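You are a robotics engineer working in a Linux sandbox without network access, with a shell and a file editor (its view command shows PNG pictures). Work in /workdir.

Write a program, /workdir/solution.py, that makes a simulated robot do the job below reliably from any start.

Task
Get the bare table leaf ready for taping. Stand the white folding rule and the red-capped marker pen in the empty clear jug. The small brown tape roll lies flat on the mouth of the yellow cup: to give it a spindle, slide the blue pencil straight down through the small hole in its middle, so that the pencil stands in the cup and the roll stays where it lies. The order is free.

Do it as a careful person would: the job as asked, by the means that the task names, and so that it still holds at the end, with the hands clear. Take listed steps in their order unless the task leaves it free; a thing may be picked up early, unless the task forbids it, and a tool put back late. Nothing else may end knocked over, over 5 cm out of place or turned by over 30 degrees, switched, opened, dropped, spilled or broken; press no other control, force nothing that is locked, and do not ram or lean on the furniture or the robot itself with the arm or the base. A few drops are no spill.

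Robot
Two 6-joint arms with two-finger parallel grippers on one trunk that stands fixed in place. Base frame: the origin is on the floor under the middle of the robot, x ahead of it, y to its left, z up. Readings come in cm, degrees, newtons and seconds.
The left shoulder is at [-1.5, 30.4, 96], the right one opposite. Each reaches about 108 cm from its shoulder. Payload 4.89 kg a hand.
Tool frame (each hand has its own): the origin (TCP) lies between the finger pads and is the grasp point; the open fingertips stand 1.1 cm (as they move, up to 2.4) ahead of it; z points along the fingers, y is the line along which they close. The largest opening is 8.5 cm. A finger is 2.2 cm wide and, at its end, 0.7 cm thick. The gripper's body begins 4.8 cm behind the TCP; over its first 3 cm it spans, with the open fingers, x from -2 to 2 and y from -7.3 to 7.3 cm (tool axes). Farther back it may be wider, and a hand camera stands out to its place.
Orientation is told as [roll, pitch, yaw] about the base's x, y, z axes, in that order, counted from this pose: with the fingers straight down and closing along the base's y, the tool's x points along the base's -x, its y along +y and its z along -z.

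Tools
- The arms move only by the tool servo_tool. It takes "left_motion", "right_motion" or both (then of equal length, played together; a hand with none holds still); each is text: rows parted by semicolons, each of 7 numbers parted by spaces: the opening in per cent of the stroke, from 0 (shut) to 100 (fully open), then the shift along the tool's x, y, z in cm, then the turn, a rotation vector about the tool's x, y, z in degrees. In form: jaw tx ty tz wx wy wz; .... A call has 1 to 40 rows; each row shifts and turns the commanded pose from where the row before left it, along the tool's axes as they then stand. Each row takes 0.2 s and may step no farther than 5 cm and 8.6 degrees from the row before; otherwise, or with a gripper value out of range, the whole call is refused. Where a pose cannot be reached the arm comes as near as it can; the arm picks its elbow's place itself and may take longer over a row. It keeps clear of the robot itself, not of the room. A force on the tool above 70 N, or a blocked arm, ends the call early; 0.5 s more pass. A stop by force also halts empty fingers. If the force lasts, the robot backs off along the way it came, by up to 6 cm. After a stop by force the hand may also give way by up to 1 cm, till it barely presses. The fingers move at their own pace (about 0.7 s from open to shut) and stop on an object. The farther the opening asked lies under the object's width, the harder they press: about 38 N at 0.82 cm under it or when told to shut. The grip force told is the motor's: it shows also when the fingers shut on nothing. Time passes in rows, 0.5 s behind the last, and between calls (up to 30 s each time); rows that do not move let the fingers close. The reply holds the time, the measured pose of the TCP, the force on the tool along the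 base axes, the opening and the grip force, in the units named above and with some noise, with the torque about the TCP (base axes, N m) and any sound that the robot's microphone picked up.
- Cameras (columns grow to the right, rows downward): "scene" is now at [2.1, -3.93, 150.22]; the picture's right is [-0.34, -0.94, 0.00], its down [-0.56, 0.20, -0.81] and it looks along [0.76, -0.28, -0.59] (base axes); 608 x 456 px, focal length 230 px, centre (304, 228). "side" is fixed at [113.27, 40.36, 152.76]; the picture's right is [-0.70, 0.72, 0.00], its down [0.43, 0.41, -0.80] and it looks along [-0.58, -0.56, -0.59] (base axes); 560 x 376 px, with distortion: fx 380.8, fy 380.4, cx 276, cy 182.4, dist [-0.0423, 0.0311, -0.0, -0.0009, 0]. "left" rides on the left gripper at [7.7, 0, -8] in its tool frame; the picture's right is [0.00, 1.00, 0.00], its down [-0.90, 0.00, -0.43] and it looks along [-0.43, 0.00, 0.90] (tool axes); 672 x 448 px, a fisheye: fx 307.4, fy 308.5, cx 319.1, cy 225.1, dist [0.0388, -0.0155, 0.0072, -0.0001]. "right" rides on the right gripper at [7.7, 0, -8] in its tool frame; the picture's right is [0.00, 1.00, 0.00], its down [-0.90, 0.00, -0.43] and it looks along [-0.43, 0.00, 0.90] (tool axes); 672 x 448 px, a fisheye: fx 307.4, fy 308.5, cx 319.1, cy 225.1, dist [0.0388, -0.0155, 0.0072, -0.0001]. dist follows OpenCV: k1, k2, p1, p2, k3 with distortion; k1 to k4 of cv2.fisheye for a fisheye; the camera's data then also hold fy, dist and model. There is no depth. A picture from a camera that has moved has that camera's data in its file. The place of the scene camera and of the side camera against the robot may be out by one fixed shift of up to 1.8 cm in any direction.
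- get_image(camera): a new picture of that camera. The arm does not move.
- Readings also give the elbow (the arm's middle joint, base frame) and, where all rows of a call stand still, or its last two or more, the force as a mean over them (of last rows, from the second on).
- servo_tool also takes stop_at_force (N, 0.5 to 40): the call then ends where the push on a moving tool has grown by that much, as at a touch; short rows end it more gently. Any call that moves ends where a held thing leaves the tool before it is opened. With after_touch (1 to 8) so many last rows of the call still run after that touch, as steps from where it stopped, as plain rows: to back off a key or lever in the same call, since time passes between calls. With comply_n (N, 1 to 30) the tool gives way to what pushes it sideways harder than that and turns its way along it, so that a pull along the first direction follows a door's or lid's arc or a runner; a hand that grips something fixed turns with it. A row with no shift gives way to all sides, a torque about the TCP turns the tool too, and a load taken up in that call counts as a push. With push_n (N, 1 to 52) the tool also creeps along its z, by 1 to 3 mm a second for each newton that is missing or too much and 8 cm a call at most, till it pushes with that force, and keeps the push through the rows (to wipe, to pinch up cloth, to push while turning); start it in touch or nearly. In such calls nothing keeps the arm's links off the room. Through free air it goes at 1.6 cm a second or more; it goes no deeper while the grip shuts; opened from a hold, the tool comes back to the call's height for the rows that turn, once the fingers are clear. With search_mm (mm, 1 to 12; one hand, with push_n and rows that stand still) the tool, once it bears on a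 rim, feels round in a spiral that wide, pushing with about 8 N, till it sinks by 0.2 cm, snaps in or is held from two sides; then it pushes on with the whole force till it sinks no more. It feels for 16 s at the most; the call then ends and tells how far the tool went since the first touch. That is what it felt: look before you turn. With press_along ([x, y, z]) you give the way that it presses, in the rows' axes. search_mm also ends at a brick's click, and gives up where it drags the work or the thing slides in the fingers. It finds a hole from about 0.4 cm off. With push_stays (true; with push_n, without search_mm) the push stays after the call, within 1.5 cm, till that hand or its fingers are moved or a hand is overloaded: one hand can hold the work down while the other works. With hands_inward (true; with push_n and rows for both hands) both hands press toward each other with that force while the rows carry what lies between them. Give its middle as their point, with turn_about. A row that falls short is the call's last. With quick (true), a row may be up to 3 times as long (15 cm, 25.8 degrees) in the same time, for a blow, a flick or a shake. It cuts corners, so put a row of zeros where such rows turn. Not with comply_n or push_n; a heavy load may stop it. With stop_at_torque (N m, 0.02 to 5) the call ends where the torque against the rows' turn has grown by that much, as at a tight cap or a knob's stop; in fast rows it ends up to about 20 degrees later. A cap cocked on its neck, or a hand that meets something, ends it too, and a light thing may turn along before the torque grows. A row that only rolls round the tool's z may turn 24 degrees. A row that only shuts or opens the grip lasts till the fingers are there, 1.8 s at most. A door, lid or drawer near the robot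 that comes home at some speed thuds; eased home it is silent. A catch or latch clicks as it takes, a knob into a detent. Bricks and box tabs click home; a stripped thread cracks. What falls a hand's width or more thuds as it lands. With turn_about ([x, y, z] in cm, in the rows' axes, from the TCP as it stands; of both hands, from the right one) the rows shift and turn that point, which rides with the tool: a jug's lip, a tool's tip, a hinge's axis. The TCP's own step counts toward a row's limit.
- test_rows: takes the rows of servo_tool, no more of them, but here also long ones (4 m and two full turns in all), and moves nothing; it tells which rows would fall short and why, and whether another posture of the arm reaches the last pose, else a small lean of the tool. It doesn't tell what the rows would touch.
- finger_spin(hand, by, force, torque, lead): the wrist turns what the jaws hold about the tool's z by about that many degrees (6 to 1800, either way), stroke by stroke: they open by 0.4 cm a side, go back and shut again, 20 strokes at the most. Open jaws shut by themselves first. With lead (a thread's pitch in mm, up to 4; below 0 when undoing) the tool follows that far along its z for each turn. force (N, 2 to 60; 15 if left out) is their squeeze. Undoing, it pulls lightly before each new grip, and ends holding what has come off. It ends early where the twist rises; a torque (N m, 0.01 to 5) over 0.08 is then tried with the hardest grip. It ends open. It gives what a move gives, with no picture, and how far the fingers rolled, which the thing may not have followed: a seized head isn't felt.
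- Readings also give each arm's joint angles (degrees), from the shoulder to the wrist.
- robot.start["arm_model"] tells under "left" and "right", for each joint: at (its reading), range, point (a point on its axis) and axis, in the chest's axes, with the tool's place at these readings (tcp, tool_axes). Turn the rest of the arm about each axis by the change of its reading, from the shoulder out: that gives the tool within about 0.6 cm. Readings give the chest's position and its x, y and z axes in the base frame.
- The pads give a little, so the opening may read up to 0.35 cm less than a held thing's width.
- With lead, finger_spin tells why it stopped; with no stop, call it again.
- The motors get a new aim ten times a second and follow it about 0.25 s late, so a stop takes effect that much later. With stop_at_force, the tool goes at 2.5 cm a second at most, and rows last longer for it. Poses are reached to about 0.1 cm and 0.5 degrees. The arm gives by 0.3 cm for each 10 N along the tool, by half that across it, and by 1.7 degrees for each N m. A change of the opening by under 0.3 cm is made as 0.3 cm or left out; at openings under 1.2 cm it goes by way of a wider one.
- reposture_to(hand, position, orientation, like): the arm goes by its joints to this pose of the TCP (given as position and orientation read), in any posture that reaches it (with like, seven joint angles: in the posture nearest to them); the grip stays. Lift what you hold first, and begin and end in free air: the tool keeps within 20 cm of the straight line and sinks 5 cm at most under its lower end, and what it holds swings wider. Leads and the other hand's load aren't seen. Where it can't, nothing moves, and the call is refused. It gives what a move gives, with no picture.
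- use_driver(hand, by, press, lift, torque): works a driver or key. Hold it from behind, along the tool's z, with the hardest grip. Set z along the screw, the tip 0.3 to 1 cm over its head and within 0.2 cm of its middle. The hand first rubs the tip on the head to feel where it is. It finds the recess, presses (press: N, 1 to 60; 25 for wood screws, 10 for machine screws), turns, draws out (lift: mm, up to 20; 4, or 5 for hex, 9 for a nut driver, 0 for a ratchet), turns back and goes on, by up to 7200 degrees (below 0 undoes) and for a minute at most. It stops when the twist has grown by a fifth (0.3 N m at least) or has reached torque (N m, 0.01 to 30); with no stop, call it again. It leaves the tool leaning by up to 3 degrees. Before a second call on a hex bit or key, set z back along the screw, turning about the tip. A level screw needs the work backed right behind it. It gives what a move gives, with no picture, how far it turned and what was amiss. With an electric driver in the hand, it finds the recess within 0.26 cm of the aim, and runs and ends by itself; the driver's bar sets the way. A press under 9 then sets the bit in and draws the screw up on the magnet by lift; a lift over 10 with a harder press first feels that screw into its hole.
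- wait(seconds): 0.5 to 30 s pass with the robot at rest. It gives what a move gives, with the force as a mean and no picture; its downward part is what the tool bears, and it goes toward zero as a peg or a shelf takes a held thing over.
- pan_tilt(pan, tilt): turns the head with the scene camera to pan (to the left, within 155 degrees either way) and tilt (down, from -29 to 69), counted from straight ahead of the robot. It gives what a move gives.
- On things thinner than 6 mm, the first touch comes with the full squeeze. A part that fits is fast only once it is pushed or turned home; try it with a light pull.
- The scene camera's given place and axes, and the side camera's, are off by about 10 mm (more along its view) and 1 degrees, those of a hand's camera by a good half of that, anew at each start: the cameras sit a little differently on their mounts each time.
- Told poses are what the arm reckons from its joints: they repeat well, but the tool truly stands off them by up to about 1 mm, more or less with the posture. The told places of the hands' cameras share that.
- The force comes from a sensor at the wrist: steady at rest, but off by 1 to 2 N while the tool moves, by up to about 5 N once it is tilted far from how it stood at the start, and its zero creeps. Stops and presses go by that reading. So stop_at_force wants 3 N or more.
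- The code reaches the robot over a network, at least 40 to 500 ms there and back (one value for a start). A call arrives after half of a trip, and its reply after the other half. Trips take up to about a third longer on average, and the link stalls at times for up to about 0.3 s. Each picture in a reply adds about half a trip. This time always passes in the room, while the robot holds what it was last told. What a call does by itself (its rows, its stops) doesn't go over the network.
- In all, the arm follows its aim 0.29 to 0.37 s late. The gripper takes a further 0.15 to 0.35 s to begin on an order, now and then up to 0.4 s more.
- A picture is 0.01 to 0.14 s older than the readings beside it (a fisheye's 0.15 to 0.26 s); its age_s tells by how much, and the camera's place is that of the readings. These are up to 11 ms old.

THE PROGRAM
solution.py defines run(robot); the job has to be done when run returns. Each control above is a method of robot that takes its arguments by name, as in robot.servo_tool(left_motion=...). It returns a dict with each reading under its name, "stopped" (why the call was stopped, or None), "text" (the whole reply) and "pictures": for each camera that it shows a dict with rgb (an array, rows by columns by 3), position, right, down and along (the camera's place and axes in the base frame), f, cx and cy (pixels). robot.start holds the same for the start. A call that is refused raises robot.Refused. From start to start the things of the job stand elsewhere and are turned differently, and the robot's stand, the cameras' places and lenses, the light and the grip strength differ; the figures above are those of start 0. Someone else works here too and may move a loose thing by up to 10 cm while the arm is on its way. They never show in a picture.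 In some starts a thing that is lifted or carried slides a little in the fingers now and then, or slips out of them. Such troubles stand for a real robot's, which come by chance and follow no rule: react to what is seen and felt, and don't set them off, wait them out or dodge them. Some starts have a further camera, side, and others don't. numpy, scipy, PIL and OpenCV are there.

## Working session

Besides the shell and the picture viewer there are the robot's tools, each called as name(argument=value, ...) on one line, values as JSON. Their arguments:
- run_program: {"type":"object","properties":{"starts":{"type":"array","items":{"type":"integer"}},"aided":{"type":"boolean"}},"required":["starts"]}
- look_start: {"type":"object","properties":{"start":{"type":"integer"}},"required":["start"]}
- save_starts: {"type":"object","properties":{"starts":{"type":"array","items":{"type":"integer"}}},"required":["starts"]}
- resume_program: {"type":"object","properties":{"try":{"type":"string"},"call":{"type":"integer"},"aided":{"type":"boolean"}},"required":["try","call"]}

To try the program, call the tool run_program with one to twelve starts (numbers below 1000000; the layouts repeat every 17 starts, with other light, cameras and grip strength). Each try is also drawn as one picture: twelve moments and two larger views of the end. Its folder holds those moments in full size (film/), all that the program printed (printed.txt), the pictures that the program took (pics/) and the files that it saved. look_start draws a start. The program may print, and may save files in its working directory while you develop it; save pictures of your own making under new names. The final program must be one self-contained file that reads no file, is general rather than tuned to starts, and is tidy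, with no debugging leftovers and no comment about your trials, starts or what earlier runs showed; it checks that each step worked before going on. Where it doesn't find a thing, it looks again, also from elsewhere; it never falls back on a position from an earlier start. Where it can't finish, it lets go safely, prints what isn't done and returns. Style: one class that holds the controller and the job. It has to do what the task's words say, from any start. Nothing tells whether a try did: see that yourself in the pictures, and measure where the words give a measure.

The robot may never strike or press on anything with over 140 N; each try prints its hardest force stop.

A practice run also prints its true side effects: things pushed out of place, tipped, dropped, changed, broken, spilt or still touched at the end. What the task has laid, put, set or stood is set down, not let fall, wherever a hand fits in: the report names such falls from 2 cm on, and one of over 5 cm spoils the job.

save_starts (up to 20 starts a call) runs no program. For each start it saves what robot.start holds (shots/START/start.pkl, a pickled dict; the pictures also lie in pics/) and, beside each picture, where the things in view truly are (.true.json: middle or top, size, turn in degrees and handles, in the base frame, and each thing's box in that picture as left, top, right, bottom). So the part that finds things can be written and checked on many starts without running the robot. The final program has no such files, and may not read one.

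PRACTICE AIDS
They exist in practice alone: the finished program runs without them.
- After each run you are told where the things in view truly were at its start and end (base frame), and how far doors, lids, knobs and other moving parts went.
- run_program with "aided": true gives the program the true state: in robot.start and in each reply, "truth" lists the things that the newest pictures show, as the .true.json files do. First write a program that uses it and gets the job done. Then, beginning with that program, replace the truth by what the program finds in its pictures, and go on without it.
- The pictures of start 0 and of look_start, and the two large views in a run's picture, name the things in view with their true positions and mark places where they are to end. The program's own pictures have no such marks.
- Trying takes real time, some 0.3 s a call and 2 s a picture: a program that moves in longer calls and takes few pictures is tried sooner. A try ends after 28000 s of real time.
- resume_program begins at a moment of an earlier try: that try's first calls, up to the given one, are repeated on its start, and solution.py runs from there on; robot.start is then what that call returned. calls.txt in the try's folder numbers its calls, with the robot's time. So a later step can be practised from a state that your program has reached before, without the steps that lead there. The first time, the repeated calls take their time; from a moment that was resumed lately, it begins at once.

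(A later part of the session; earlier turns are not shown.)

```bash
cd /workdir; cat src/f_find.py src/g_plan.py
```

```text
    # ------------------------------------------------------------------ finding things

    @staticmethod
    def area_round(point, reach):
        return point[0] - reach, point[0] + reach, point[1] - reach, point[1] + reach

    @staticmethod
    def top_view(views, plane):
        """The log colours of a level plane: the middle one of what the views show at each point."""
        layers = []
        for view in views:
            colours, free = sample(view, project(view, plane))
            free &= unit(view.told_at - plane)[..., 2] > 0.62
            if free.any():
                layers.append(np.where(free[..., None], colours - np.median(colours[free], 0), np.inf))
        layers = np.sort(layers + [np.full(plane.shape, np.inf)], 0)
        count = np.isfinite(layers).sum(0, keepdims=True)
        middle = np.take_along_axis(layers, np.maximum(count - 1, 0) // 2, 0) + np.take_along_axis(layers, count // 2, 0)
        return np.where(count > 0, middle / 2, 0)[0].astype(np.float32)

    def rod_guesses(self, name, views, area):
        """Places (x, y, bearing) where a stripe of the rod's colours and length lies on the table."""
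        rod, step = RODS[name], 0.3
        plane = grid(*area, step, self.top + rod.height / 2)
        image = blur(self.top_view(views, plane), 0.7)
        best, bearings = np.full(plane.shape[:2], -9.0), np.zeros(plane.shape[:2])
        cells = np.stack(np.meshgrid(*map(np.arange, plane.shape[1::-1])), -1).astype(np.float32)

        def shifted(values, by):
            return cv2.remap(values, cells + np.float32(by[1::-1] / step), None, cv2.INTER_LINEAR)

        def mean_along(values, a, b, along):
            return np.mean([shifted(values, at * along) for at in np.linspace(a, b, int(b - a) + 2)], 0)

        shades = [image @ np.float32(telling(colour)) for colour in rod.colours]
        for angle in np.arange(0, 180, 4.0):
            along, side = heading(angle), heading(angle + 90) * (rod.height / 2 + 0.9)
            stripes = [np.tanh(shade - np.maximum(shifted(shade, side), shifted(shade, -side))) for shade in shades]
            for way in (1, -1) if rod.round else (1,):
                score = sum(mean_along(stripe, a + 0.3, b - 0.3, way * along) * (b - a)
                            for stripe, a, b in zip(stripes, rod.marks, rod.marks[1:]))
                for stripe, at in ((stripes[0], rod.marks[0] - 2.5), (stripes[-1], rod.marks[-1] + 2.5)):
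                    score -= rod.length / 3 * np.maximum(mean_along(stripe, at - 1.5, at + 1.5, way * along), 0)
                bearings[score > best] = bearing(way * along)
                best = np.maximum(best, score)
        return [(*plane[i, j, :2], bearings[i, j]) for i, j in peaks(best, 4, 10 / step)]

    def lying(self, name, place, flat=False):
        """A rod that lies at place (x, y, bearing); flat: on its wide face."""
        shape, along = RODS[name], heading(place[..., 2])
        return rod_pose(place * (X + Y) + (self.top + (shape.width if flat else shape.height) / 2) * Z,
                        along, np.broadcast_to(Z, along.shape) if flat else np.cross(Z, along))

    @staticmethod
    def nearest(views, point):
        """The few views that show a point from closest by."""
        showing = [view for view in views if sample(view, project(view, point))[1]]
        return sorted(showing or views, key=lambda view: np.linalg.norm(view.told_at - point))[:5]

    def find_lying(self, name, views, area):
        """The best match for a rod that lies on the table, and its quality."""
        fits, guesses = [], self.rod_guesses(name, views, area)
        if name in self.things:
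            guesses.append((*self.things[name].at[:2], bearing(self.things[name].along)))
        for guess in guesses:
            for flat, swing in ((False, 0), (False, 180) if RODS[name].round else (True, 0)):
                place, grade = best_fit(lambda view, p: rod_match(view, name, self.lying(name, p, flat)),
                                        self.nearest(views, np.append(guess[:2], self.top)),
                                        np.add(guess, (0, 0, swing)), (0.6, 0.6, 2.0))
                fits.append((self.lying(name, place, flat), grade))
        return max(fits, key=lambda fit: fit[1])

    def find_vessel(self, name, views, area):
        """The best match for the jug or the cup, and its quality."""
        match, step = jug_match if name == "jug" else cup_match, 0.5
        plane = grid(*area, step, self.top)
        scores = np.zeros(plane.shape[:2])
        for view in views:
            near = np.linalg.norm((plane - view.told_at)[..., :2], axis=-1) < (26 if len(views) > 5 else 60)
            if near.any():
                scores[near] += match(view, plane[near])[0].sum(-1)
        place, grade = max((best_fit(lambda view, p: match(view, p @ [X, Y] + self.top * Z), self.nearest(views, plane[cell]),
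                                     plane[cell][:2], (0.4, 0.4)) for cell in peaks(scores, 4, 2 / step)), key=lambda fit: fit[1])
        vessel = SimpleNamespace(at=np.append(place, self.top))
        if name == "jug":
            views, bearings = self.nearest(views, vessel.at), np.arange(0, 360, 4.0)
            scores = sum(match(view, np.tile(vessel.at, (len(bearings), 1)), bearings)[0].sum(-1) for view in views)
            place, grade = best_fit(lambda view, p: match(view, p * (X + Y) + self.top * Z, p[:, 2]), views,
                                    [*place, bearings[scores.argmax()]], (0.2, 0.2, 3))
            vessel.at[:2], vessel.handle = place[:2], place[2]
        return vessel, grade

    def find(self, name, views, area=TABLE_AREA):
        """Look for a thing on the table in these views, and note its place if it is there."""
        thing, grade = (self.find_lying if name in RODS else self.find_vessel)(name, views, area)
        if grade >= LEAST_MATCH[name]:
            self.things[name] = thing
        return grade >= LEAST_MATCH[name]

    def find_standing(self, name, views):
        """Look for the marker or the rule inside the jug, and note its pose if it stands there."""
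        jug, shape = self.things["jug"], RODS[name]

        def posed(p, end):
            """p: the foot's place and the slope, each in x and y, and the bearing of the width."""
            up = unit(p[..., 2:4] @ [X, Y] + Z)
            foot = jug.at + p[..., :2] @ [X, Y] + (JUG.floor + 0.3) * Z
            return rod_pose(foot + up * shape.length / 2, end * up, unit(np.cross(heading(p[..., 4] + 90), up)))

        feet = [(x, y) for x in np.arange(-4, 4.1, 0.8) for y in np.arange(-4, 4.1, 0.8) if np.hypot(x, y) < 4.2]
        tops = np.vstack([far * heading(np.arange(0, 360, 50 / far))[:, :2] for far in (4.7, 3.6, 2.4, 1.0)])
        rise = lambda run: np.sqrt(shape.length ** 2 - run @ run) if shape.length < JUG.height else JUG.height
        tried = np.array([(*foot, *(top - foot) / rise(top - foot), np.degrees(np.arctan2(top[1], top[0])))
                          for foot in feet for top in tops])
        fits = []
        for end in (1, -1) if shape.round else (1,):
            match = lambda view, p: rod_match(view, name, posed(p, end))
            scores = sum(match(view, tried)[0].sum(-1) for view in views)
            for start in tried[np.argsort(-scores)[:3]]:
                p, grade = best_fit(match, views, start, (0.4, 0.4, 0.03, 0.03, 30), 200)
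                fits.append((posed(p, end), grade if np.hypot(*p[:2]) < JUG.foot else 0.0))
        rod, grade = max(fits, key=lambda fit: fit[1])
        if grade >= LEAST_MATCH["standing"]:
            self.things[name] = rod
        return grade >= LEAST_MATCH["standing"]

    def find_held(self, view, name, hold):
        """The pose of a held rod in the tool frame, as the hand's own camera shows it, and the match's quality."""
        pads, normal = np.array([0, 0, 1.2]), np.cross(Y, hold.along)

        def posed(p):
            """p: its slide along itself, shift and swing between the pads, and small errors across them."""
            turned = Rotation.from_rotvec(p[..., 2:3] * Y + p[..., 4:] * normal, degrees=True)
            at = turned.apply(hold.at - pads + p[..., :1] * hold.along + p[..., 1:2] * normal) + pads + p[..., 3:4] * Y
            return rod_pose(at, turned.apply(hold.along), turned.apply(hold.across))

        unmasked = SimpleNamespace(**{**vars(view), "free": np.ones_like(view.free)})
        match = lambda view, p: rod_match(view, name, in_base(posed(p), *view.tool), held=True)
        p, grade = best_fit(match, [unmasked], np.zeros(5), (0.6, 0.1, 3, 0.12, 0.4), 300,
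                            lambda p: np.log1p((p[:, :3] / (0.3, 0.1, 1.5)) ** 2) @ (0.7, 3, 0.7))
        return posed(p), grade

    # ------------------------------------------------------------------ planning

    @staticmethod
    def thickness(name, rod):
        """What the fingers span when they take a lying rod."""
        return RODS[name].height if np.abs(rod.across[..., 2]).max() > 0.7 else RODS[name].width

    def grasp_pose(self, name, rod, end, tilt):
        """The tool's pose that takes a lying rod by its tail (end -1) or head (1), or with no tilt by its middle."""
        shape, way = RODS[name], -end * rod.along
        cos, sin = np.cos(np.radians(tilt)), np.sin(np.radians(tilt))
        x, z = cos * way + sin * Z, sin * way - cos * Z
        corner = rod.at * (X + Y) + way * (shape.overhang - shape.length / 2 if tilt else -PAD_HALF_WIDTH)
        position = corner + (self.top + shape.hover) * Z + PAD_HALF_WIDTH * x - fingertip(self.thickness(name, rod)) * z
        return position, np.stack([x, np.cross(z, x), z], -1)

    def rate(self, hand, positions, axes, opening, least, ample, **options):
        """Marks (0 to 1.5) for ways (option, step) by the room and the joint travel that they leave; -9 below least."""
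        joints = self.inverse(hand, positions, np.broadcast_to(axes[..., None, :, :], positions.shape + (3,)))
        joints[np.isnan(joints).any((-1, -2)) | np.any(np.abs(np.diff(joints, axis=-2)) > 60, (-1, -2))] = np.nan
        room = self.room(hand, joints, opening, at_table=True, **options).min(-1)
        limits = self.arms[hand].limits
        spare = np.nan_to_num(np.minimum(joints - limits[:, 0], limits[:, 1] - joints).min((-1, -2)))
        return np.where(room >= least, np.minimum(room / ample, 1) + np.minimum(spare / 40, 0.5), -9.0)

    def rate_grasp(self, hand, name, rod, end, tilt):
        position, axes = self.grasp_pose(name, rod, end, tilt)
        return self.rate(hand, position[..., None, :] + np.arange(0, 18, 2.5)[:, None] * Z, axes,
                         self.thickness(name, rod) + JAW_PLAY, 1.4 if tilt else 0.3, 2.6, without=(name,))

    @staticmethod
    def free_end(name, hold):
        """The far end of a held rod and the way to it, in the tool frame."""
        way = hold.along * np.sign(dot(hold.at, hold.along))
        return hold.at + way * RODS[name].length / 2, way

    def stand_options(self, hand, name, hold):
        """Ways to stand a held rod in its vessel, best first.

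        Each has the tool's axes and its places: aside, where the camera shows the vessel; above the mouth; down.
        """
        shape = RODS[name]
        if name == "pencil":
            leans = [(0, 0, 0)]
        else:
            sides = (150, 180, 210) if shape.round else (90, 180, 270)
            leans = [(side, lean, out) for side in sides for lean in (5, 10, 15) for out in (3.8, 3.2)]
        side, lean, out, spin = np.array([(*lean, spin) for lean in leans for spin in range(0, 360, 15)], float).T
        tip, way = self.free_end(name, hold)
        back, toward = unit(np.cross(way, Y)) * -1, heading(spin + side)
        upright = np.stack([np.broadcast_to(-Z, toward.shape), heading(spin), heading(spin - 90)], -1)
        axes = turn(np.cross(Z, toward), lean) @ upright @ np.array([way, back, np.cross(way, back)])
        if name == "pencil":
            corner = np.array([PAD_HALF_WIDTH, 0, fingertip(shape.width)])
            foot = self.things["cup"].at + (ROLL.top + ROLL_GAP - max(dot(tip - corner, way), 0)) * Z
            mouth, spared = ROLL.top + 1.2, ("cup", name)
        else:
            rise = np.minimum(shape.length * np.cos(np.radians(lean)), JUG.height - JUG.floor)
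            foot = self.things["jug"].at + JUG.floor * Z + toward * (out - rise * np.tan(np.radians(lean)))[:, None]
            mouth, spared = JUG.height + 2.5, (name,)
        down = foot - axes @ tip
        above = down + (self.top + mouth - foot[..., 2:]) * Z
        aside = above + 11 * heading(spin) + 2 * Z
        options = dict(opening=self.thickness_held(name, hold) + 1.4, load=rod_balls(name, hold))
        entry = self.rate(hand, np.stack([down, (down + above) / 2, above], 1), axes, least=0.25, ample=1.0, without=spared, **options)
        approach = self.rate(hand, np.stack([above + Z, (above + aside) / 2, aside], 1), axes, least=0.8, ample=2.0, without=(name,), **options)
        leave = self.rate(hand, np.stack([down - far * axes[..., 2] for far in (3, BACK_OFF)], 1), axes,
                          options["opening"], least=0.4, ample=1.0, without=(name,))
        marks = np.min([entry, approach, leave], 0) + 0.2 * (out - 3.8 * (out > 0)) - 0.01 * np.abs(lean - 10 * (out > 0))
        marks -= 0.15 * (not shape.round) * (np.abs(dot(axes @ hold.across, toward)) < 0.7)
        return [SimpleNamespace(mark=marks[k], axes=axes[k], aside=aside[k], above=above[k], down=down[k])
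                for k in np.argsort(-marks) if marks[k] > -1]

    @staticmethod
    def thickness_held(name, hold):
        return RODS[name].width if abs(hold.across[1]) > 0.7 else RODS[name].height

    def grips(self, name, rod):
        """Each hand, end and tilt with which the rod could be stood in its vessel, and a mark for that."""
        grips = []
        for hand in SIDE:
            for rank, tilt in enumerate(RODS[name].tilts):
                stands = self.stand_options(hand, name, in_tool(rod, *self.grasp_pose(name, rod, -1, tilt)))
                if stands:
                    mark = stands[min(4, len(stands) - 1)].mark - 0.3 * (len(stands) < 5) - 0.1 * rank
                    grips += [(hand, end, tilt, mark) for end in ((-1,) if name == "pencil" else (-1, 1))]
        return grips

    def choose_grasp(self, name):
        """The best hand, end and tilt for a lying rod, and where it has to be laid first, if anywhere."""
        rod = self.things[name]
        grips = self.grips(name, rod)
        marks = [self.rate_grasp(hand, name, rod, end, tilt) + mark for hand, end, tilt, mark in grips]
        for hand, end, tilt, _ in (grips[k] for k in np.argsort(marks)[::-1] if marks[k] > 0):
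            position, axes = self.grasp_pose(name, rod, end, tilt)
            ends = self.inverse(hand, np.array([self.home(hand), position + HOVER * Z]), np.array([FINGERS_DOWN, axes]))
            if self.route(hand, *ends, self.thickness(name, rod) + JAW_PLAY):
                return hand, end, tilt, None
        vessels = [self.things[vessel].at for vessel in ("jug", "cup")]
        goals = np.array([rod.at + unit(at - rod.at) * far for at in vessels + [np.mean(vessels, 0)]
                          for far in np.arange(0, np.linalg.norm(at - rod.at), 6.0)])
        places = np.array([(*goal[:2], angle) for goal in goals for angle in range(0, 360, 30)])
        laid = self.lying(name, places, self.thickness(name, rod) > RODS[name].width)
        after = np.max([self.rate_grasp(hand, name, laid, end, tilt) + mark for hand, end, tilt, mark in grips]
                       + [np.full(len(places), -9.0)], 0)
        after -= 0.02 * np.linalg.norm(laid.at - rod.at, axis=-1) + 0.001 * np.degrees(np.arccos(np.clip(laid.along @ rod.along, -1, 1)))
        after[self.thing_gaps(rod_balls(name, laid), (name,)).min(-1) < 2.5] = -99.0
        moves = [(hand, end, after + np.minimum(self.rate_grasp(hand, name, rod, end, 0), self.rate_grasp(hand, name, laid, end, 0)))
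                 for hand in SIDE for end in (-1, 1)]
        hand, end, marks = max(moves, key=lambda move: move[2].max())
        if marks.max() < -2:
            raise Setback(f"no hand can take the {name} where it lies")
        best = marks.argmax()
        return hand, end, 0, rod_pose(laid.at[best], laid.along[best], laid.across[best])
```

```bash
cd /workdir; cat src/h_handle.py src/z_run.py; cat dev/tail.py dev/off.py dev/build.sh dev/par.sh
```

```text
    # ------------------------------------------------------------------ looking round

    def go_home(self, hand):
        position, axes = self.pose(hand)
        if np.linalg.norm(position - self.home(hand)) > 2 or np.trace(axes @ FINGERS_DOWN) < 2.9:
            self.travel(hand, self.home(hand), FINGERS_DOWN)

    def look_from(self, hand, position, axes):
        """A list with the picture from this pose, or an empty one if the hand cannot go there."""
        self.go_home(OTHER[hand])
        self.jaws[hand] = STROKE
        if self.room(hand, self.inverse(hand, position, axes), STROKE) < 2:
            return []
        self.travel(hand, position, axes)
        return [self.look(hand)]

    def survey(self, shift=(0, 0, 0)):
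        """Pictures of the whole table, from both hands."""
        return [view for hand, s in SIDE.items() for position, angles in SURVEY
                for view in self.look_from(hand, np.add(position, shift) * (1, -s, 1), tool_axes(*np.multiply(angles, (-s, 1, -s))))]

    def look_down_on(self, point, yaws, height=32.0):
        """Pictures of a place on the table from several sides."""
        hand, views = "left" if point[1] > 0 else "right", []
        for yaw in yaws:
            axes = tool_axes(0, 0, yaw)
            views += self.look_from(hand, point * (X + Y) + (self.top + height) * Z + 5 * axes[:, 0], axes)
        return views

    def search(self, name):
        """Find a thing again: round its last place, and failing that on the whole table."""
        last = self.things[name].at if name in self.things else None
        if last is not None and self.find(name, self.look_down_on(last, (-60, 60)), self.area_round(last, 26)):
            return
        if not self.find(name, self.survey((3, 4, 2))):
            raise Setback(f"the {name} is nowhere to be seen")

    # ------------------------------------------------------------------ handling

    def lower(self, hand, position, axes, feel=0.0, force=5.0):
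        """Go down to a pose, the last stretch creeping to feel beyond it; tells how far short a touch ended it."""
        way = unit(position - self.pose(hand)[0])
        stopped = self.follow(hand, position - feel * way, axes, 0.5, stop_at_force=force)
        if feel and not stopped:
            stopped = self.follow(hand, position + feel * way, axes, 0.07, stop_at_force=3.0)
        return dot(position - self.pose(hand)[0], way), stopped

    def rise(self, hand, by):
        position, axes = self.pose(hand)
        self.glide(hand, position + by * Z, axes, 1.2)

    def take(self, hand, name, end, tilt):
        """Grasp a lying rod and lift it; False if it no longer lies as planned."""
        expected, shape = self.things[name], RODS[name]
        thickness = self.thickness(name, expected)
        self.go_home(OTHER[hand])
        self.jaws[hand] = thickness + JAW_PLAY
        position, axes = self.grasp_pose(name, expected, end, tilt)
        self.travel(hand, position + HOVER * Z, axes)
        if not self.find(name, [self.look(hand)], self.area_round(expected.at, 24)):
            self.search(name)
            return False
        rod = self.things[name]
        if not shape.round and dot(rod.along, expected.along) < 0:
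            rod.along = -rod.along
        if np.linalg.norm(rod.at - expected.at) > 1.0 or dot(rod.along, expected.along) < 0.995:
            return False
        position, axes = self.grasp_pose(name, rod, end, tilt)
        self.glide(hand, position + (shape.height + 1) * Z, axes, 1.5)
        short, touched = self.lower(hand, position, axes, feel=0.5 * (shape.hover < 0.15))
        if short > 0.6:
            raise Setback(f"the fingers met something at the {name}")
        if shape.hover < 0.15:
            self.glide(hand, position + (short + shape.hover if touched else 0) * Z, axes)
        self.set_jaws(hand, 0.0)
        if abs(self.opening(hand) + 0.1 - thickness) > 0.4:
            raise Setback(f"the fingers missed the {name}")
        hold = in_tool(rod, *self.pose(hand))
        self.hold = rod_pose(hold.at * (X + Z), unit(hold.along * (X + Z)), hold.across)
        self.rise(hand, HOVER if tilt else 3.0)
        self.check_hold(hand, name)
        return True

    def check_hold(self, hand, name):
        """Look how the rod now sits in the fingers; returns the picture."""
        view = self.look(hand)
        if self.opening(hand) < RODS[name].width - 0.5:
            raise Setback(f"the {name} has slipped out")
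        hold, grade = self.find_held(view, name, self.hold)
        if grade >= LEAST_MATCH["held"]:
            self.hold = hold
        return view

    def let_go(self, hand, name):
        """Open the fingers and draw them back."""
        self.things[name], self.hold = in_base(self.hold, *self.pose(hand)), None
        self.set_jaws(hand, self.opening(hand) + 1.6)
        position, axes = self.pose(hand)
        self.glide(hand, position - BACK_OFF * axes[:, 2], axes, 0.8)

    def lay(self, hand, name, place):
        """Set the held rod down on the table."""
        side = unit(np.cross(self.hold.along, Y))
        up = side * -np.sign(side[2])
        axes = np.column_stack([place.along, Z, np.cross(place.along, Z)]) @ np.array([self.hold.along, up, np.cross(self.hold.along, up)])
        position = place.at - axes @ self.hold.at
        self.travel(hand, position + 3 * Z, axes, rod_balls(name, self.hold), (name,), 2.5)
        self.lower(hand, position, axes, feel=0.3)
        self.let_go(hand, name)

    def pick(self, name):
        """Take the rod by an end, first laying it better where that is needed; returns the hand."""
        for _ in range(6):
            hand, end, tilt, place = self.choose_grasp(name)
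            if self.take(hand, name, end, tilt):
                if place is None:
                    return hand
                self.lay(hand, name, place)
        raise Setback(f"the {name} could not be taken")

    def next_stand(self, hand, name, stage):
        """Bring the held rod to a stage of the best way of standing it that is near; returns that way."""
        options, load = self.stand_options(hand, name, self.hold), rod_balls(name, self.hold)
        joints = self.joints(hand)
        for option in options:
            option.goal = self.inverse(hand, getattr(option, stage), option.axes)
            option.mark -= np.abs(option.goal - joints).max() / (800 if stage == "aside" else 60)
        for option in sorted(options, key=lambda option: -option.mark)[:12]:
            way = self.route(hand, joints, option.goal, self.opening(hand), load, (name,))
            if way:
                self.glide(hand, way[0][1:-1], way[1][1:-1], 2.5)
                self.glide(hand, getattr(option, stage), option.axes)
                return option
        raise Setback(f"no way to stand the {name} as it is held")

    def stand(self, hand, name):
        """Carry the held rod to its vessel, line it up by sight, lower it in and let go."""
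        vessel, stage = VESSEL[name], "aside"
        for _ in range(8):
            way = self.next_stand(hand, name, stage)
            before = self.free_end(name, self.hold)[0], self.things[vessel].at
            view = self.check_hold(hand, name)
            if stage == "aside" or name == "pencil":
                if not self.find(vessel, [view], self.area_round(before[1], 13)):
                    if stage == "aside":
                        raise Setback(f"the {vessel} is not where it was")
                    stage = "aside"
                    continue
            off = way.axes @ (self.free_end(name, self.hold)[0] - before[0]) - (self.things[vessel].at - before[1])
            if stage == "above" and np.linalg.norm(off[:2]) < (0.15 if name == "pencil" else 0.6):
                break
            stage = "above"
        else:
            raise Setback(f"the {name} could not be lined up")
        short, _ = self.lower(hand, way.down - off * (X + Y), way.axes, feel=0.0 if name == "pencil" else 0.6, force=3.5)
        if short > 1.6:
            self.glide(hand, way.above, way.axes, 1.0)
            raise Setback(f"the {name} met something on its way into the {vessel}")
        self.let_go(hand, name)

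    # ------------------------------------------------------------------ the job

    def run(self):
        views = self.survey()
        if not self.calibrate(views):
            print("The cameras could not be calibrated.")
        for name in ("jug", "cup", *RODS):
            self.find(name, views)
        for name in RODS:
            try:
                hand = self.pick(name)
                self.stand(hand, name)
                views = self.look_down_on(self.things[VESSEL[name]].at, (-75, 0, 75))
                if name != "pencil":
                    self.find("jug", views, self.area_round(self.things["jug"].at, 5))
                    self.find_standing(name, views)
                else:
                    del self.things[name]
            except Setback as setback:
                print(setback)
                return
        for hand in SIDE:
            self.go_home(hand)


def run(robot):
    LeafJob(robot).run()


import pickle, functools, traceback
def run(robot):
    L=open('log.txt','w'); rec=[]; last={}
    np.set_printoptions(precision=2,suppress=True,linewidth=200)
    def say(*a): print('%6.1f'%job.state['clock'],*a,file=L,flush=True)
    class Spy:
        start=robot.start; Refused=robot.Refused
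        def __getattr__(s,k):
            def call(**kw):
                r=getattr(robot,k)(**kw); last['n']=last.get('n',0)+1
                if k=='get_image':
                    last['pic']=r['pictures'][kw['camera']]; last['truth']=r.get('truth')
                    for t in r.get('truth') or []:
                        if 'veneer' in t['name']: continue
                        o=last.get(t['name'])
                        if o is not None and np.linalg.norm(np.subtract(o,t['centre']))>0.25: say('   TRUTH',t['name'],o,'->',t['centre'],t['yaw'],t['tilt'])
                        last[t['name']]=t['centre']
                elif r.get('stopped'): say('   STOP',r['stopped'][:90],{k:v for k,v in kw.items() if 'motion' not in k},[r[h+'_contact_force'] for h in SIDE])
                if 'sound' in r['text'].lower() or 'heard' in r['text'].lower(): say('   SOUND',[l for l in r['text'].split('\n') if 'sound' in l.lower() or 'heard' in l.lower()])
                return r
            return call
    job=LeafJob(Spy())
    def short(v):
        if isinstance(v,SimpleNamespace): return 'view' if hasattr(v,'colours') else '{'+' '.join(f'{k}={short(x)}' for k,x in vars(v).items() if k in('at','along','handle','mark','down'))+'}'
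        if isinstance(v,(list,tuple)): return '%d views'%len(v) if len(v) and hasattr(v[0],'colours') else '('+', '.join(map(short,v))+')'
        if isinstance(v,(float,np.floating)): return '%.2f'%v
        if isinstance(v,np.ndarray) and v.ndim>1: return 'M'
        return str(v)[:12]
    def wrap(k):
        f=getattr(job,k)
        def g(*a,**kw):
            n=last.get('n',0); before=dict(hold=job.hold,things=pickle.loads(pickle.dumps(job.things)))
            try: r=f(*a,**kw)
            except Setback as e: say(f'[{n}]',k,short(a),'SETBACK',e); raise
            if k=='look':
                r.index=len([e for e in rec if e['kind']=='look'])
                rec.append(dict(kind='look',pic=last['pic'],truth=last['truth'],view={q:w for q,w in vars(r).items() if q not in('colours','free')},free=np.packbits(r.free),opening=job.opening(a[0]),top=job.top,**before))
            else:
                if k.startswith('find') or k.startswith('see'):
                    vs=[x for x in a if hasattr(x,'colours')]+[y for x in a if isinstance(x,list) for y in x]
                    rec.append(dict(kind=k,args=[x for x in a if not hasattr(x,'colours') and not isinstance(x,list)],views=[v.index for v in vs],result=r,top=job.top,**before))
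                    say(f'[{n}]',k,[x for x in a if isinstance(x,str)],[v.index for v in vs],'=',short(r))
                else: say(f'[{n}]',k,short(a),'=',short(r),*([short(job.pose(a[0])[0]),job.opening(a[0])] if a and isinstance(a[0],str) and a[0] in SIDE else []))
            return r
        setattr(job,k,g)
    for k in dir(job):
        if k in ('look','calibrate','choose_grasp','take','lower','set_jaws','let_go','lay','next_stand','stand','search','recover','watch','confirm','attempt') or k.startswith('find_') or k.startswith('see_'): wrap(k)
    try: job.run()
    except Exception: say(traceback.format_exc()); print(traceback.format_exc()[-300:])
    say('END calls',last['n'],sorted(job.done))
    pickle.dump(rec,open('rec.pkl','wb'))
import glob,pickle,sys,time,json,os
import numpy as np
sys.path.insert(0,'/workdir/dev')
from mont import mont
def source():
    f=sorted(glob.glob('/workdir/src/*.py'),key=lambda p:os.path.basename(p).replace('b_','b1_'))
    head=[p for p in f if os.path.basename(p)[0] in 'ab']; tail=[p for p in f if os.path.basename(p)[0]=='z']
    body=[p for p in f if p not in head+tail]
    s=''.join(open(p).read() for p in head)
    if not any('class LeafJob' in open(p).read() for p in head+body): s+='\n\nclass LeafJob:\n'
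    return s+''.join(open(p).read() for p in body+tail)
open('/tmp/core.py','w').write(source()); sys.path.insert(0,'/tmp')
from core import *
np.set_printoptions(precision=2,suppress=True,linewidth=200)
NAMES={'marker':'marker pen','rule':'folding rule','pencil':'pencil','jug':'measuring jug','cup':'wetting cup'}
def setstate(j,h,p,R,opening=8.53):
    j.state=dict(j.state)
    j.state[h+'_position']=p; j.state[h+'_orientation']=Rotation.from_matrix(R@FINGERS_DOWN).as_euler('xyz',degrees=True)
    j.state[h+'_joint angles']=np.insert(j.inverse(h,p,R),2,0); j.state[h+'_gripper_width']=opening
def blank(s):
    st=pickle.load(open(f'/workdir/shots/{s%17}/start.pkl','rb')); j=LeafJob(SimpleNamespace(start=st))
    j.robot=SimpleNamespace(start=st); j.state=st; j.arms={h:j.read_arm(h) for h in SIDE}
    j.jaws={h:STROKE for h in SIDE}; j.things={}; j.top=82.0; j.mounts={h:np.zeros(6) for h in SIDE}
    for h in SIDE: setstate(j,h,j.home(h),FINGERS_DOWN)
    return j
def truth(s):
    T={}
    for f in glob.glob(f'/workdir/shots/{s%17}/pics/*.true.json'):
        for t in json.load(open(f))['things']: T[t['name']]=t
    out={}
    for k,n in NAMES.items():
        t=T[n]; at=np.array(t['centre'],float); d=heading(np.float64(t['yaw']))
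        if k=='jug': out[k]=SimpleNamespace(at=np.append((at-1.45*d)[:2],82),handle=t['yaw'])
        elif k=='cup': out[k]=SimpleNamespace(at=np.append(at[:2],82))
        else: out[k]=SimpleNamespace(at=at,along=d)
    return out
def views_of(j,s,tags):
    log=pickle.load(open(glob.glob(f'/workdir/runs/00[56]_start{s+17}/log.pkl')[0],'rb')); out=[]
    for e in log:
        if e['tag'] in tags and e['cam'] in SIDE:
            h=e['cam']; setstate(j,h,*e['pose']); setstate(j,OTHER[h],j.home(OTHER[h]),FINGERS_DOWN)
            j.robot.get_image=lambda camera:{'pictures':{camera:e['pic']}}
            j.robot.wait=lambda seconds:j.state
            v=j.look(h); v.tag=e['tag']; out.append(v)
    for h in SIDE: setstate(j,h,j.home(h),FINGERS_DOWN)
    return out
def show(colours,free=None):
    im=np.clip(np.exp(colours)-12,0,255)
    if free is not None: im=im*(0.45+0.55*(free>0)[...,None])
    return np.ascontiguousarray(im.astype(np.uint8)[...,::-1])
def calibrated(s):
    j=blank(s); c=pickle.load(open('/workdir/dev/cal.pkl','rb'))[s]
    j.mounts={'left':c[0].copy(),'right':c[1].copy()}; j.top=c[2]; return j
def load(run):
    rec=pickle.load(open(glob.glob(f'/workdir/runs/{run}*/rec.pkl')[0],'rb')); V=[]
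    for e in rec:
        if e['kind']=='look':
            v=SimpleNamespace(**e['view']); v.rgb=e['pic']['rgb']; v.colours=np.log(v.rgb.astype(np.float32)+12)
            v.free=np.unpackbits(e['free']).reshape(v.rgb.shape[:2]); v.truth={t['name']:t for t in e['truth'] or []}
            v.opening=e['opening']; v.top=e['top']; v.hold=e['hold']; v.things=e['things']; V.append(v)
    return V,[e for e in rec if e['kind']!='look']
def true_rod(v,n):
    t=v.truth.get(NAMES[n])
    if t is None: return None
    a=np.radians(t['tilt']); d=heading(np.float64(t['yaw']))
    return t,d
def draw_rod(im,v,n,rod,col,k=1,off=(0,0)):
    sh=RODS[n]; side=unit(np.cross(rod.along,rod.at-v.told_at))
    for m in list(sh.marks)+[sh.length/2]:
        q=(project(v,rod.at+m*rod.along+np.array([[-1],[1]])*side*sh.width/2)-off+0.5)*k-0.5
        for p in q: cv2.circle(im,tuple(np.round(p).astype(int)),2,col,-1)
cd /workdir/dev; python3 -c "import off" && if [ "$1" = final ]; then cp /tmp/core.py ../solution.py; else cat /tmp/core.py tail.py > ../solution.py; fi
export OMP_NUM_THREADS=1 OPENBLAS_NUM_THREADS=1; python3 $1 0 1 2 3 4 5 6 7 8 > /tmp/o1 2>&1 & sleep 2; python3 $1 9 10 11 12 13 14 15 16 > /tmp/o2 2>&1; wait; cat /tmp/o1 /tmp/o2
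```

```bash
cd /workdir; ls runs; ls runs/008_start2*; cat runs/008_start2*/log.txt | cut -c1-220
```

```text
002_start1
003_start0
003_start1
003_start10
003_start11
003_start2
003_start3
003_start4
003_start5
003_start6
003_start7
003_start8
003_start9
004_start12
004_start13
004_start14
004_start15
004_start16
005_start17
005_start18
005_start19
005_start20
005_start21
005_start22
005_start23
005_start24
005_start25
005_start26
005_start27
005_start28
006_start29
006_start30
006_start31
006_start32
006_start33
007_start0
008_start0
008_start1
008_start2
calls.txt
film
film.png
log.txt
pics
printed.txt
rec.pkl
solution.py
  75.0 [38] calibrate (12 views) = True
  75.0 [38] find_vessel ['jug'] [0, 1, 2, 3, 4, 5, 6, 7, 8, 9, 10, 11] = ({at=[ 60.25 -27. handle=141.64}, 0.50)
  75.0 [38] find_vessel ['cup'] [0, 1, 2, 3, 4, 5, 6, 7, 8, 9, 10, 11] = ({at=[52.36  6.14}, 0.76)
  75.0 [38] find_lying ['pencil'] [0, 1, 2, 3, 4, 5, 6, 7, 8, 9, 10, 11] = ({at=[82.1  31.12 along=[0.1  0.99 0}, 0.77)
  75.0 [38] find_lying ['marker'] [0, 1, 2, 3, 4, 5, 6, 7, 8, 9, 10, 11] = ({at=[ 75.61 -17. along=[-0.43 -0.9 }, 0.77)
  75.0 [38] find_lying ['rule'] [0, 1, 2, 3, 4, 5, 6, 7, 8, 9, 10, 11] = ({at=[ 61.48 -58. along=[-0.27  0.96}, 0.94)
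  75.0 [38] choose_grasp (pencil) = (left, -1, 54, None)
  99.3 [42] find_lying ['pencil'] [12] = ({at=[82.08 31.01 along=[0.11 0.99 0}, 0.79)
 104.9    STOP stopped in row 17 (left hand): the force on the tool changed by as much as was asked; the  {'stop_at_force': 3.0} [[4.7, 3.4, 1.1], [0.1, -0.6, 0.8]]
 109.3 [43] lower (left, [81.08 22.23, M) = (-0.24, stopped in r) [81.04 22.31 3.36
 113.5 [46] set_jaws (left, 0.00) = None [81.13 22.21 0.77
 117.9    TRUTH pencil [82.2, 30.9, 82.4] -> [82.2, 30.9, 89.8] 83.0 0
 117.9 [50] find_held ['pencil'] [13] = ({at=[ 3.66 -0.12 along=[0.58 0.   0}, 0.44)
 117.9 [38] take (left, pencil, -1, 54) = True [81.2  22.16 0.77
 125.4 [50] next_stand (left, pencil, aside) = {mark=1.40 down=[ 53.77   7.} [ 61.6   15. 0.77
 126.9    TRUTH pencil [82.2, 30.9, 89.8] -> [60.3, 13.9, 112.0] 78.0 89
 126.9 [54] find_held ['pencil'] [14] = ({at=[ 3.57 -0.14 along=[ 0.58 -0.  }, 0.70)
 126.9 [54] find_vessel ['cup'] [14] = ({at=[52.24  6.04}, 0.44)
 131.4 [54] next_stand (left, pencil, above) = {mark=1.19 down=[ 53.63   7.} [ 53.67   7. 0.77
 132.9    TRUTH pencil [60.3, 13.9, 112.0] -> [52.4, 6.0, 109.9] 28.0 89
 132.9 [58] find_held ['pencil'] [15] = ({at=[ 3.55 -0.14 along=[ 0.58 -0.  }, 0.67)
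 132.9 [58] find_vessel ['cup'] [15] = ({at=[52.3   6.08}, 0.66)
 141.7 [58] lower (left, [ 53.7    7., M) = (0.00, None) [ 53.69   7. 0.77
 144.5 [59] set_jaws (left, 2.37) = None [ 53.7    7. 2.37
 147.9 [59] let_go (left, pencil) = None [ 56.57  10. 2.37
 147.9 [50] stand (left, pencil) = None [ 56.57  10. 2.37
 153.0    TRUTH pencil [52.4, 6.0, 109.9] -> [52.2, 5.8, 91.0] 30.0 88
 164.6 [70] choose_grasp (marker) = (right, -1, 0, {at=[ 75.61 -17. along=[-0. -1.  0.})
 178.3 [74] find_lying ['marker'] [19] = ({at=[ 75.59 -17. along=[-0.43 -0.9 }, 0.65)
 184.5 [75] lower (right, [ 75.59 -17., M) = (-0.00, None) [ 75.56 -17. 4.45
 187.4 [76] set_jaws (right, 0.00) = None [ 75.56 -17. 1.68
 190.9    TRUTH marker pen [75.5, -17.4, 82.9] -> [75.4, -17.3, 85.9] -116.0 1
 190.9 [80] find_held ['marker'] [20] = ({at=[-0.05  0.14 along=[ 1.   -0.01}, 0.40)
 190.9 [70] take (right, marker, -1, 0) = True [ 75.6  -17. 1.68
 196.9    STOP stopped in row 9 (right hand): the force on the tool changed by as much as was asked; the  {'stop_at_force': 3.0} [[0.4, -0.4, 0.0], [0.1, -0.4, 0.3]]
 199.6 [81] lower (right, [ 75.75 -17., M) = (0.04, stopped in r) [ 75.69 -17. 1.63
 202.2 [83] set_jaws (right, 3.23) = None [ 75.7  -17. 3.23
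 205.4 [83] let_go (right, marker) = None [ 75.76 -17. 3.23
 205.4 [80] lay (right, marker, {at=[ 75.61 -17. along=[-0. -1.  0.}) = None [ 75.76 -17. 3.23
 205.4 [85] choose_grasp (marker) = (right, 1, 50, None)
 214.8    TRUTH marker pen [75.4, -17.3, 85.9] -> [75.6, -17.6, 82.9] -90.0 0
 214.8 [88] find_lying ['marker'] [21] = ({at=[ 75.73 -17. along=[-0. -1.  0.}, 0.69)
 221.1 [89] lower (right, [ 75.72 -23., M) = (0.03, None) [ 75.73 -23. 4.45
 223.9 [90] set_jaws (right, 0.00) = None [ 75.73 -23. 2.0
 228.3    TRUTH marker pen [75.6, -17.6, 82.9] -> [75.6, -17.6, 90.3] -89.0 0
 228.3 [94] find_held ['marker'] [22] = ({at=[2.68 0.08 6 along=[-0.62  0.01}, 0.59)
 228.3 [85] take (right, marker, 1, 50) = True [ 75.69 -23. 2.0
 236.9 [94] next_stand (right, marker, aside) = {mark=1.38 down=[ 62.22 -27.} [ 51.58 -24. 2.0
 238.4    TRUTH marker pen [75.6, -17.6, 90.3] -> [51.5, -24.8, 107.8] -16.0 73
 238.4 [98] find_held ['marker'] [23] = ({at=[2.65 0.17 6 along=[-0.62  0.02}, 0.57)
 238.4 [98] find_vessel ['jug'] [23] = ({at=[ 60.33 -27. handle=-2.51}, 0.34)
 243.3 [98] next_stand (right, marker, above) = {mark=1.20 down=[ 62.24 -27.} [ 62.26 -27. 2.0
 244.8    TRUTH marker pen [51.5, -24.8, 107.8] -> [62.2, -27.7, 105.8] -17.0 73
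 244.8 [102] find_held ['marker'] [24] = ({at=[2.63 0.2  6 along=[-0.62  0.01}, 0.60)
 253.4    STOP stopped in row 19 (right hand): the force on the tool changed by as much as was asked; the {'stop_at_force': 3.0} [[0.8, 0.3, 0.5], [-0.7, 0.3, 1.0]]
 258.2 [102] lower (right, [ 62.21 -27., M) = (-0.41, stopped in r) [ 62.23 -27. 2.0
 260.9 [104] set_jaws (right, 3.60) = None [ 62.23 -27. 3.6
 264.1 [104] let_go (right, marker) = None [ 59.53 -27. 3.6
 264.1 [94] stand (right, marker) = None [ 59.53 -27. 3.6
 269.1    TRUTH marker pen [62.2, -27.7, 105.8] -> [62.7, -28.2, 88.9] -22.0 68
 280.8 [115] find_vessel ['jug'] [25, 26, 27] = ({at=[ 60.21 -27. handle=141.27}, 0.56)
 280.8 [115] find_standing ['marker'] [25, 26, 27] = True
 280.8 [115] choose_grasp (rule) = (right, -1, 50, None)
 291.1 [118] find_lying ['rule'] [28] = ({at=[ 61.5  -58. along=[-0.27  0.96}, 0.84)
 297.6 [119] lower (right, [ 63.91 -67., M) = (0.03, None) [ 63.91 -67. 4.32
 300.3 [120] set_jaws (right, 0.00) = None [ 63.92 -67. 1.68
 304.7    TRUTH folding rule [61.4, -58.9, 83.7] -> [61.4, -58.9, 91.2] -74.0 0
 304.7 [124] find_held ['rule'] [29] = ({at=[ 4.84 -0.   along=[ 0.64 -0.  }, 0.70)
 304.7 [115] take (right, rule, -1, 50) = True [ 63.9  -67. 1.68
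 312.8 [124] next_stand (right, rule, aside) = {mark=1.23 down=[ 56.99 -30.} [ 47.42 -24. 1.68
 314.3    TRUTH folding rule [61.4, -58.9, 91.2] -> [49.7, -25.4, 112.8] -175.0 97
 314.3 [128] find_held ['rule'] [30] = ({at=[ 3.97 -0.25 along=[ 0.54 -0.  }, 0.19)
 314.3 [128] find_vessel ['jug'] [30] = ({at=[ 60.1  -26. handle=329.99}, 0.39)
 318.9 [128] next_stand (right, rule, above) = {mark=1.11 down=[ 56.14 -29.} [ 56.13 -29. 1.68
 320.4    TRUTH folding rule [49.7, -25.4, 112.8] -> [58.2, -30.2, 110.8] 175.0 96
 320.4 [132] find_held ['rule'] [31] = ({at=[ 4.03 -0.29 along=[ 0.54 -0.  }, 0.15)
 329.0    STOP stopped in row 18 (right hand): the force on the tool changed by as much as was asked; the {'stop_at_force': 3.0} [[0.6, 0.2, -0.1], [-0.5, -0.1, 1.3]]
 333.5 [132] lower (right, [ 56.14 -29., M) = (-0.21, stopped in r) [ 56.3  -29. 1.68
 336.2 [134] set_jaws (right, 3.28) = None [ 56.31 -29. 3.33
 339.5 [134] let_go (right, rule) = None [ 52.81 -26. 3.33
 339.5 [124] stand (right, rule) = None [ 52.81 -26. 3.33
 343.8    TRUTH marker pen [62.7, -28.2, 88.9] -> [62.5, -29.4, 88.8] -40.0 67
 343.8    TRUTH measuring jug [59.2, -26.3, 89.2] -> [59.2, -26.6, 89.2] 140.0 0
 343.8    TRUTH folding rule [58.2, -30.2, 110.8] -> [60.1, -30.4, 94.1] -121.0 90
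 355.6 [145] find_vessel ['jug'] [32, 33, 34] = ({at=[ 60.22 -27. handle=139.65}, 0.50)
 355.6 [145] find_standing ['rule'] [32, 33, 34] = True
 361.1 END calls 146 []
```

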